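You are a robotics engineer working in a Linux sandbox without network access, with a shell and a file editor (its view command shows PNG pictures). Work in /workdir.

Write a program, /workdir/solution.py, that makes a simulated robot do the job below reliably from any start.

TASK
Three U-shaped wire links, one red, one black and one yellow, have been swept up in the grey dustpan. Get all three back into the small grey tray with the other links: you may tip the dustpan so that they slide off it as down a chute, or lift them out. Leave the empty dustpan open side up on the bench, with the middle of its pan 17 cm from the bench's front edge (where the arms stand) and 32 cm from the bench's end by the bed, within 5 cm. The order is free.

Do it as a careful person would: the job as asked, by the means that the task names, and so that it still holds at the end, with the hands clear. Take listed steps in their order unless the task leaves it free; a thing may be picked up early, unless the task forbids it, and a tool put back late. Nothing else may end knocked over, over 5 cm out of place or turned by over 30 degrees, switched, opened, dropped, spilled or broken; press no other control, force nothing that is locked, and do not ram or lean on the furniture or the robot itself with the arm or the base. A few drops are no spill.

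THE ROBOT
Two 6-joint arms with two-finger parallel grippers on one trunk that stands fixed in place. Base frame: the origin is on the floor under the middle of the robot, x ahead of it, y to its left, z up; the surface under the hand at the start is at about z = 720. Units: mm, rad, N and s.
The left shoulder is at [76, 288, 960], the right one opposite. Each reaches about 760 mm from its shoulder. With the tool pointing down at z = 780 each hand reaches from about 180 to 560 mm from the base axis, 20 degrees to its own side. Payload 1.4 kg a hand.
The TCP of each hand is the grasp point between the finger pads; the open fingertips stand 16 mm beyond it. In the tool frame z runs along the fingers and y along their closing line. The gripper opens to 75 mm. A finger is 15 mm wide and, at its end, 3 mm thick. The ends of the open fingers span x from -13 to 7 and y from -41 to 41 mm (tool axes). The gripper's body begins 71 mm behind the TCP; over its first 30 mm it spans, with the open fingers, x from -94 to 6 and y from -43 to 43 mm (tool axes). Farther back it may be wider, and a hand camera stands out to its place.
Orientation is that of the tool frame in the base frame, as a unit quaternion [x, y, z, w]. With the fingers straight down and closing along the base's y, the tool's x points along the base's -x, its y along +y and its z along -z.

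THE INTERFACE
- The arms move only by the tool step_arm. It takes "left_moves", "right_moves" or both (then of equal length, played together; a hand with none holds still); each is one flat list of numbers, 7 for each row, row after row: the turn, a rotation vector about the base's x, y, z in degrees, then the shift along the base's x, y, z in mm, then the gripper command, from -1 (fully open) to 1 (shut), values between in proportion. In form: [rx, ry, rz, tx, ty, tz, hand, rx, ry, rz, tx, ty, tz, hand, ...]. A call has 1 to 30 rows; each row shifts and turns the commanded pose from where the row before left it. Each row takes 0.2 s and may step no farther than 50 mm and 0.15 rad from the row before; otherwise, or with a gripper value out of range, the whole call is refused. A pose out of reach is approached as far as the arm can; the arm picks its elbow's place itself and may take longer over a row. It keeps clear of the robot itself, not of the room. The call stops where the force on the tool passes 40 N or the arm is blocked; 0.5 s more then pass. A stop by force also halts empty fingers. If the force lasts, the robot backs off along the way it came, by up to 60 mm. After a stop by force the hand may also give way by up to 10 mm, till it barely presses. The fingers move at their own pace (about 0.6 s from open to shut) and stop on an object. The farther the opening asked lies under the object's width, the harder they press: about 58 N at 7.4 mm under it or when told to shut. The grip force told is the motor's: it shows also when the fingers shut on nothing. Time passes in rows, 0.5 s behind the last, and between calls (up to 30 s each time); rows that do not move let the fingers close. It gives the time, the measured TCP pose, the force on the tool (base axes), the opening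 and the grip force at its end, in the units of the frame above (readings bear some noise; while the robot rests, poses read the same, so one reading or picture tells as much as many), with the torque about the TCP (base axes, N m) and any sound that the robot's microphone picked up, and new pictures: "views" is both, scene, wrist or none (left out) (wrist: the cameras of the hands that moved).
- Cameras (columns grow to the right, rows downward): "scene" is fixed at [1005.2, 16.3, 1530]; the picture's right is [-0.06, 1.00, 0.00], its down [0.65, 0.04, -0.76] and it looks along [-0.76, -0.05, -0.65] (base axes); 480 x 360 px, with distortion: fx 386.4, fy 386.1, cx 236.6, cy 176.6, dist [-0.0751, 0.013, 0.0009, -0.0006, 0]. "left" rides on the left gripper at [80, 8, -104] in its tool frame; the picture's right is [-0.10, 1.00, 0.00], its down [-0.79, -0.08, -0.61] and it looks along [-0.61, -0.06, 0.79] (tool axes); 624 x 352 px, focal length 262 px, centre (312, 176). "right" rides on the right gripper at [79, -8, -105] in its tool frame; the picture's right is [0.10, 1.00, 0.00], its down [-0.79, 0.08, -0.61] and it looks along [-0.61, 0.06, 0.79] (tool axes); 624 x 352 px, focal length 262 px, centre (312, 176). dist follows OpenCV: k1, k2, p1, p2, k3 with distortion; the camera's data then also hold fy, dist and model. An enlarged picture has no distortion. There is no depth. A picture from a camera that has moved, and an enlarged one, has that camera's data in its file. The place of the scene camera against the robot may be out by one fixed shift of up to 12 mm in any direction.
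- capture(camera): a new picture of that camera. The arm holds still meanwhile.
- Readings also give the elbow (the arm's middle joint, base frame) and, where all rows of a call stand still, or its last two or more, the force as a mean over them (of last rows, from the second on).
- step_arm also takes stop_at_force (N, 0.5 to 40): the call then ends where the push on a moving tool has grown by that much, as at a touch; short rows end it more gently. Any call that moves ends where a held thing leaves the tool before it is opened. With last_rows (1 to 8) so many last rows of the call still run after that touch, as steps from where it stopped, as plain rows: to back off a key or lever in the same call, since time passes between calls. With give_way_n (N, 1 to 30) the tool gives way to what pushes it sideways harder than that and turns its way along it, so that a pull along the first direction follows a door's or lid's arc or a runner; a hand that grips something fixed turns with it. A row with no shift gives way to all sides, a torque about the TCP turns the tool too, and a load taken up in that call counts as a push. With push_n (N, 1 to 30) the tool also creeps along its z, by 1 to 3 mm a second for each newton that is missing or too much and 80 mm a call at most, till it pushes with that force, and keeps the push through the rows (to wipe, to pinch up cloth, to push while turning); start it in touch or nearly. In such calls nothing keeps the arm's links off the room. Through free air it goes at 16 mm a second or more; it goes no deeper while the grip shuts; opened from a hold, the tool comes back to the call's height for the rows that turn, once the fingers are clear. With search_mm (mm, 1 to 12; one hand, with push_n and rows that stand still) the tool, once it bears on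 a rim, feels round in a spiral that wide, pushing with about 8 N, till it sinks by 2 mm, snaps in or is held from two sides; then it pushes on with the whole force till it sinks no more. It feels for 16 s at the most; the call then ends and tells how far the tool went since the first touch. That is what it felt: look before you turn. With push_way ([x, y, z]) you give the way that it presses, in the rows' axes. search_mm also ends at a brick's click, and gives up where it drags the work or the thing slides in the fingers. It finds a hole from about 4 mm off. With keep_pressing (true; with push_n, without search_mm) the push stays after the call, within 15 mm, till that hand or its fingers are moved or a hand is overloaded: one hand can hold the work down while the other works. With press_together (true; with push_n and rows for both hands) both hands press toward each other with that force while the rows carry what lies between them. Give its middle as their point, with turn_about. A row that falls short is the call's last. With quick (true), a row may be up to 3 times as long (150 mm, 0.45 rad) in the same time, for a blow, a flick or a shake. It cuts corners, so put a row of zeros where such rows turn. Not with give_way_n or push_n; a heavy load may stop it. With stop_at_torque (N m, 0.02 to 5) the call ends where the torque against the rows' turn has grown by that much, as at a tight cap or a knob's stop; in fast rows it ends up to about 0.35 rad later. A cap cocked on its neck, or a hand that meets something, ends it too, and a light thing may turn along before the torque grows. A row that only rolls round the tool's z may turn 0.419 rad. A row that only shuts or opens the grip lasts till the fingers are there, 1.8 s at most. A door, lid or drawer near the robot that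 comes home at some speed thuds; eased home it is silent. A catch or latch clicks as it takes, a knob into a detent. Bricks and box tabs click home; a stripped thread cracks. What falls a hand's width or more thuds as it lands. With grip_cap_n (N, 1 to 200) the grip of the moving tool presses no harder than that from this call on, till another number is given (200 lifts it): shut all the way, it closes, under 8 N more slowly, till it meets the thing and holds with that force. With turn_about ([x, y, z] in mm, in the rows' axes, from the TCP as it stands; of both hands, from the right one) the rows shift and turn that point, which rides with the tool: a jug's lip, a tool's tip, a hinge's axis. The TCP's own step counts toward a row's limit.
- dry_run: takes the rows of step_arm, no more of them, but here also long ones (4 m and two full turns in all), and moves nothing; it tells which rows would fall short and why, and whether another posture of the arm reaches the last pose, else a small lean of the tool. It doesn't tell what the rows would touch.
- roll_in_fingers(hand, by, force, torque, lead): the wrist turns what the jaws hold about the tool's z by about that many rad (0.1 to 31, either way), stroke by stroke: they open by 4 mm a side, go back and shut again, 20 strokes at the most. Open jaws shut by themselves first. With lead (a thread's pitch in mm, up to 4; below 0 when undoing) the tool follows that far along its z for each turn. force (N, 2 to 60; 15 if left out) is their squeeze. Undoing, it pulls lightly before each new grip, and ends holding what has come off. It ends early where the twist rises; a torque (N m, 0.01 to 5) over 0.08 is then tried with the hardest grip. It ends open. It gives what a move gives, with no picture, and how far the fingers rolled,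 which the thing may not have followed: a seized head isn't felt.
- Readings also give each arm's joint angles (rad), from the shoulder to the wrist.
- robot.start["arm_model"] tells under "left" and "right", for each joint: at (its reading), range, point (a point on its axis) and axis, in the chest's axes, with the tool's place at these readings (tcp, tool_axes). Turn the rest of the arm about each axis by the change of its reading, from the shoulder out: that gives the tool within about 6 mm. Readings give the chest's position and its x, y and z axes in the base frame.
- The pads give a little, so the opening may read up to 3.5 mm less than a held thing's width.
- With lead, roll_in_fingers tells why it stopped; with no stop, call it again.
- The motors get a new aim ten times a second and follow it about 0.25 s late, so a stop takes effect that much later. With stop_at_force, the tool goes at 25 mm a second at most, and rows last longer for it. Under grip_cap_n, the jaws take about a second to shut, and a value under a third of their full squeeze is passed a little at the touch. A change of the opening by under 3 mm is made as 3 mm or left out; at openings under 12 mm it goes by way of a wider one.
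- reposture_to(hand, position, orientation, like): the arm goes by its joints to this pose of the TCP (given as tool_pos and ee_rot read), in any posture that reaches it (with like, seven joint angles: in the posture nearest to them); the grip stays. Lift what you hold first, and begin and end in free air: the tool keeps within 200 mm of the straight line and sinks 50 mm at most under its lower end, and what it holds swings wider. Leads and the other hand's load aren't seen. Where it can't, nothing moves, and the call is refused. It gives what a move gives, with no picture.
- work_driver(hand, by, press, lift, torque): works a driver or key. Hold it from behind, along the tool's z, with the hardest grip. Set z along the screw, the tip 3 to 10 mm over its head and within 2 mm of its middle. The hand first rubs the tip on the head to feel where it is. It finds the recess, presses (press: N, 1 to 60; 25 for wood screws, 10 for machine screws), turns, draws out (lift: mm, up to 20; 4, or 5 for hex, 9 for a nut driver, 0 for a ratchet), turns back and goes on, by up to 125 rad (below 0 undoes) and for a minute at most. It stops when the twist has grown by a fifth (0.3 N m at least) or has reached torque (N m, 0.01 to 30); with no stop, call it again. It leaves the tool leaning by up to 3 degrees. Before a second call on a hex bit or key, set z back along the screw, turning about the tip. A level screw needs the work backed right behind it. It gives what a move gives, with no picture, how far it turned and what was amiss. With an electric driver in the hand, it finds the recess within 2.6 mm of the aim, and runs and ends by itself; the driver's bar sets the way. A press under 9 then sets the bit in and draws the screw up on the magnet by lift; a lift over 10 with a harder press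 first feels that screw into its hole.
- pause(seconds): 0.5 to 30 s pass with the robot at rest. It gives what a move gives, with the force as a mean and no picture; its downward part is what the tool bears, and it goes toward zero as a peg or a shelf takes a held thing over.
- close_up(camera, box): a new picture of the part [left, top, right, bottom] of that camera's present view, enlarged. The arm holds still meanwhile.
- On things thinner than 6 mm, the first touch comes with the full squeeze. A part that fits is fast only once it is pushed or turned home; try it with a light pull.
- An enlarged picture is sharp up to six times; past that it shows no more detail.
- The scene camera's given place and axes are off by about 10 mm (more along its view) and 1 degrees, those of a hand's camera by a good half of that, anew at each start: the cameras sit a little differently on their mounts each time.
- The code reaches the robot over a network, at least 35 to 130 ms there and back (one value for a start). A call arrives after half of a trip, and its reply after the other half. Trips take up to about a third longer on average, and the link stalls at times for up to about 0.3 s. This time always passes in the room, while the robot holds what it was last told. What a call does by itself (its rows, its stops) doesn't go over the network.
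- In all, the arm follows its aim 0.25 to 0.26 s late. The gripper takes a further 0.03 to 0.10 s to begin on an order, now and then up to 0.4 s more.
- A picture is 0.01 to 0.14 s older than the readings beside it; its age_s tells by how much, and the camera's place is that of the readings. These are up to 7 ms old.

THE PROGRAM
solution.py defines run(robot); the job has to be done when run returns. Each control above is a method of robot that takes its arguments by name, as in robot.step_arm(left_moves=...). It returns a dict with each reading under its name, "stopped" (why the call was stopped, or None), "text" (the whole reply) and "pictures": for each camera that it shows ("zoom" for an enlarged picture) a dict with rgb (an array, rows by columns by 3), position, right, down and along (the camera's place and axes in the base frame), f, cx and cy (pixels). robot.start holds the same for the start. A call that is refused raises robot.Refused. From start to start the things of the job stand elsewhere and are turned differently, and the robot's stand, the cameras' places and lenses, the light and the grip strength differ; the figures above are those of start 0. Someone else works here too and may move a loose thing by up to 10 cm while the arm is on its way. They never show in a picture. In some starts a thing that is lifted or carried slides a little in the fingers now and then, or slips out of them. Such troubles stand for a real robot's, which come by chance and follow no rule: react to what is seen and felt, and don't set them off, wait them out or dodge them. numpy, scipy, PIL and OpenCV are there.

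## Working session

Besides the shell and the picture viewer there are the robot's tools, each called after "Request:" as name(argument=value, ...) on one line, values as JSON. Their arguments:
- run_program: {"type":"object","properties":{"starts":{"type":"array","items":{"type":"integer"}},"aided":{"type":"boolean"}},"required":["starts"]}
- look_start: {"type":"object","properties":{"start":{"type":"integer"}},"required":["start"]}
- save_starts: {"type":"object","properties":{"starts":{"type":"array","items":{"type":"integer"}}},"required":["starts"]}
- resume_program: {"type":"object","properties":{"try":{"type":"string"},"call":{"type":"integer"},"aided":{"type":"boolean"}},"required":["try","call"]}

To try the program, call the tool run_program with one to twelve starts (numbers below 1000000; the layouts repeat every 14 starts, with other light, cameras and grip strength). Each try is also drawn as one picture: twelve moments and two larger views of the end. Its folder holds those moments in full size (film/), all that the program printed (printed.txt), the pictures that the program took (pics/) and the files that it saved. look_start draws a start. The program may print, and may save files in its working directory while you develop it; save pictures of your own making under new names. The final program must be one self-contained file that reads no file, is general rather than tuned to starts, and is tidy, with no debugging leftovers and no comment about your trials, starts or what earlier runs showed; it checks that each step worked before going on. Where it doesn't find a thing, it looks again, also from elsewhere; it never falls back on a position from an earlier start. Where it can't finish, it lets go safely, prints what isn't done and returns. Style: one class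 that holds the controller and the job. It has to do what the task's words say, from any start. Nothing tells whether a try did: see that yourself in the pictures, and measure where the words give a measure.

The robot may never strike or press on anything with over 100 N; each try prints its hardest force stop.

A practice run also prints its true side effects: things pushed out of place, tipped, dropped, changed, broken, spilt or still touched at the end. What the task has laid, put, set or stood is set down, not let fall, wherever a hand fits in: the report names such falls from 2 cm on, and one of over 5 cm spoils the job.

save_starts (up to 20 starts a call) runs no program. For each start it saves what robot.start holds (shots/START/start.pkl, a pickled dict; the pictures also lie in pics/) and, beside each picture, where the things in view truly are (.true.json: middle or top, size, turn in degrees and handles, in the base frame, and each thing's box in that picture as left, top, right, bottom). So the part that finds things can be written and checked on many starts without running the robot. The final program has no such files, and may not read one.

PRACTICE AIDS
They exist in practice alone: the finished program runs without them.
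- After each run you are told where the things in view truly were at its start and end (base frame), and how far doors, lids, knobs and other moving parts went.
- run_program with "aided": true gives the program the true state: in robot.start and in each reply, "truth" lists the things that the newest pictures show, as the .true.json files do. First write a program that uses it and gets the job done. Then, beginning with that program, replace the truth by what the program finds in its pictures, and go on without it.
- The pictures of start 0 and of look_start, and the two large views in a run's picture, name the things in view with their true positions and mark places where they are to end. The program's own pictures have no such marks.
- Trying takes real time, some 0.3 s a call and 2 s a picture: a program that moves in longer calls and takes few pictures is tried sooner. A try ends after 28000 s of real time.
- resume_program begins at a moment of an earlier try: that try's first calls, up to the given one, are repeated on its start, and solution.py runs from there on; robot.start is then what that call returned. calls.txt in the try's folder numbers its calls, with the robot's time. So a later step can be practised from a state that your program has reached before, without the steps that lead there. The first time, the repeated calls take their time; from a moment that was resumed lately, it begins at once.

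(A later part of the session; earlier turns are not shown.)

```bash
cd /workdir; python3 - <<'EOF'
import numpy as np
D={1400:((282,178),(313,213),(349,245),(297,228,-137),(339,-282),(300,0),(298,233)),
2801:((335,109),(352,157),(323,70),(316,126,-117),(336,-292),(300,0),(316,126)),
14002:((239,286),(264,248),(285,205),(275,255,120),(332,-246),(300,50),(275,255)),
70003:((226,214),(258,227),(295,244),(256,209,18),(334,-251),(300,50),(256,209)),
140004:((243,184),(264,215),(296,254),(280,215,51),(334,-288),(300,0),(280,215)),
210005:((382,272),(370,236),(366,181),(350,225,-96),(335,-230),(300,50),(350,225)),
350006:((261,146),(301,147),(339,149),(290,128,1),(286,-239),(250,50),(289,128)),
490007:((288,298),(328,296),(368,287),(332,282,9),(338,-186),(300,100),(332,282)),
630008:((286,175),(319,212),(351,252),(329,199,47),(382,-270),(350,50),(329,199)),
770009:((284,298),(300,253),(316,210),(317,256,111),(390,-230),(350,50),(313,254)),
840012:((282,293),(294,321),(286,257),(298,286,89),(384,-198),(350,100),(296,290)),
980013:((302,154),(320,197),(360,172),(305,184,-34),(338,-240),(300,50),(305,184))}
for s,(r,b,y,t,p,f,t0) in D.items():
    a=np.radians(t[2]); R=np.array([[np.cos(a),np.sin(a)],[-np.sin(a),np.cos(a)]])
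    loc=[R@(np.array(l)-t[:2]) for l in (r,b,y)]
    print(s,'in' if all(abs(l[0])<70 and abs(l[1])<45 for l in loc) else 'OUT','pan err %.0f'%np.hypot(p[0]-f[0]-40,p[1]-f[1]+291),'tray moved %.1f'%np.hypot(t[0]-t0[0],t[1]-t0[1]))
EOF
echo slips per try:; grep -c -E "slipped|left the tool" runs/027_*/printed.txt runs/028_*/printed.txt | grep -v ':0'
echo other setbacks:; grep -h Setback runs/027_*/printed.txt runs/028_*/printed.txt | grep -v -E "slipped|left the tool"
echo pan goes:; grep -c "dustpan goes" runs/027_*/printed.txt runs/028_*/printed.txt | grep -v ':1'
md5sum solution.py dev/core.py runs/027_start48/solution.py runs/028_start980013/solution.py; grep -n -E "open\(|pickle|truth|import " solution.py
```

```text
1400 in pan err 9 tray moved 5.1
2801 in pan err 4 tray moved 0.0
14002 in pan err 9 tray moved 0.0
70003 in pan err 12 tray moved 0.0
140004 in pan err 7 tray moved 0.0
210005 in pan err 12 tray moved 0.0
350006 in pan err 4 tray moved 1.0
490007 in pan err 5 tray moved 0.0
630008 in pan err 30 tray moved 0.0
770009 in pan err 11 tray moved 4.5
840012 in pan err 9 tray moved 4.5
980013 in pan err 2 tray moved 0.0
slips per try:
runs/027_start52/printed.txt:3
runs/027_start57/printed.txt:1
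runs/027_start59/printed.txt:2
runs/028_start140004/printed.txt:1
runs/028_start490007/printed.txt:1
runs/028_start980013/printed.txt:3
other setbacks:
Setback: the pan isn't where it was seen.
pan goes:
runs/027_start48/printed.txt:2
runs/027_start52/printed.txt:3
66063cc772c369a76b1aec85276b650b  solution.py
66063cc772c369a76b1aec85276b650b  dev/core.py
66063cc772c369a76b1aec85276b650b  runs/027_start48/solution.py
66063cc772c369a76b1aec85276b650b  runs/028_start980013/solution.py
7:from collections import Counter
8:from itertools import product
10:import cv2
11:import numpy as np
12:from scipy import ndimage
13:from scipy.spatial import KDTree
14:from scipy.spatial.transform import Rotation
```

View /workdir/runs/028_start980013/film.png

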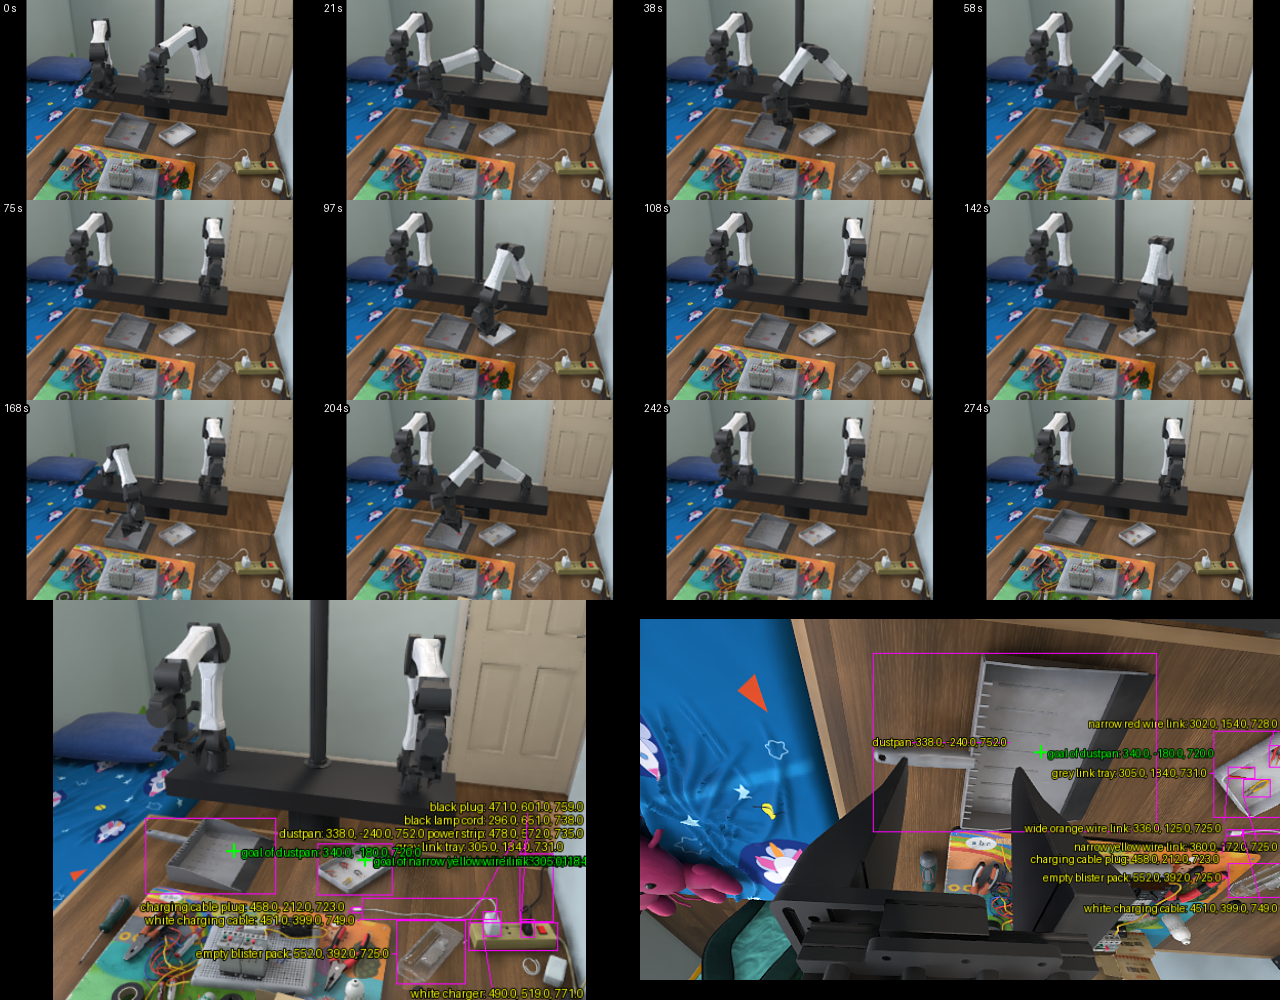

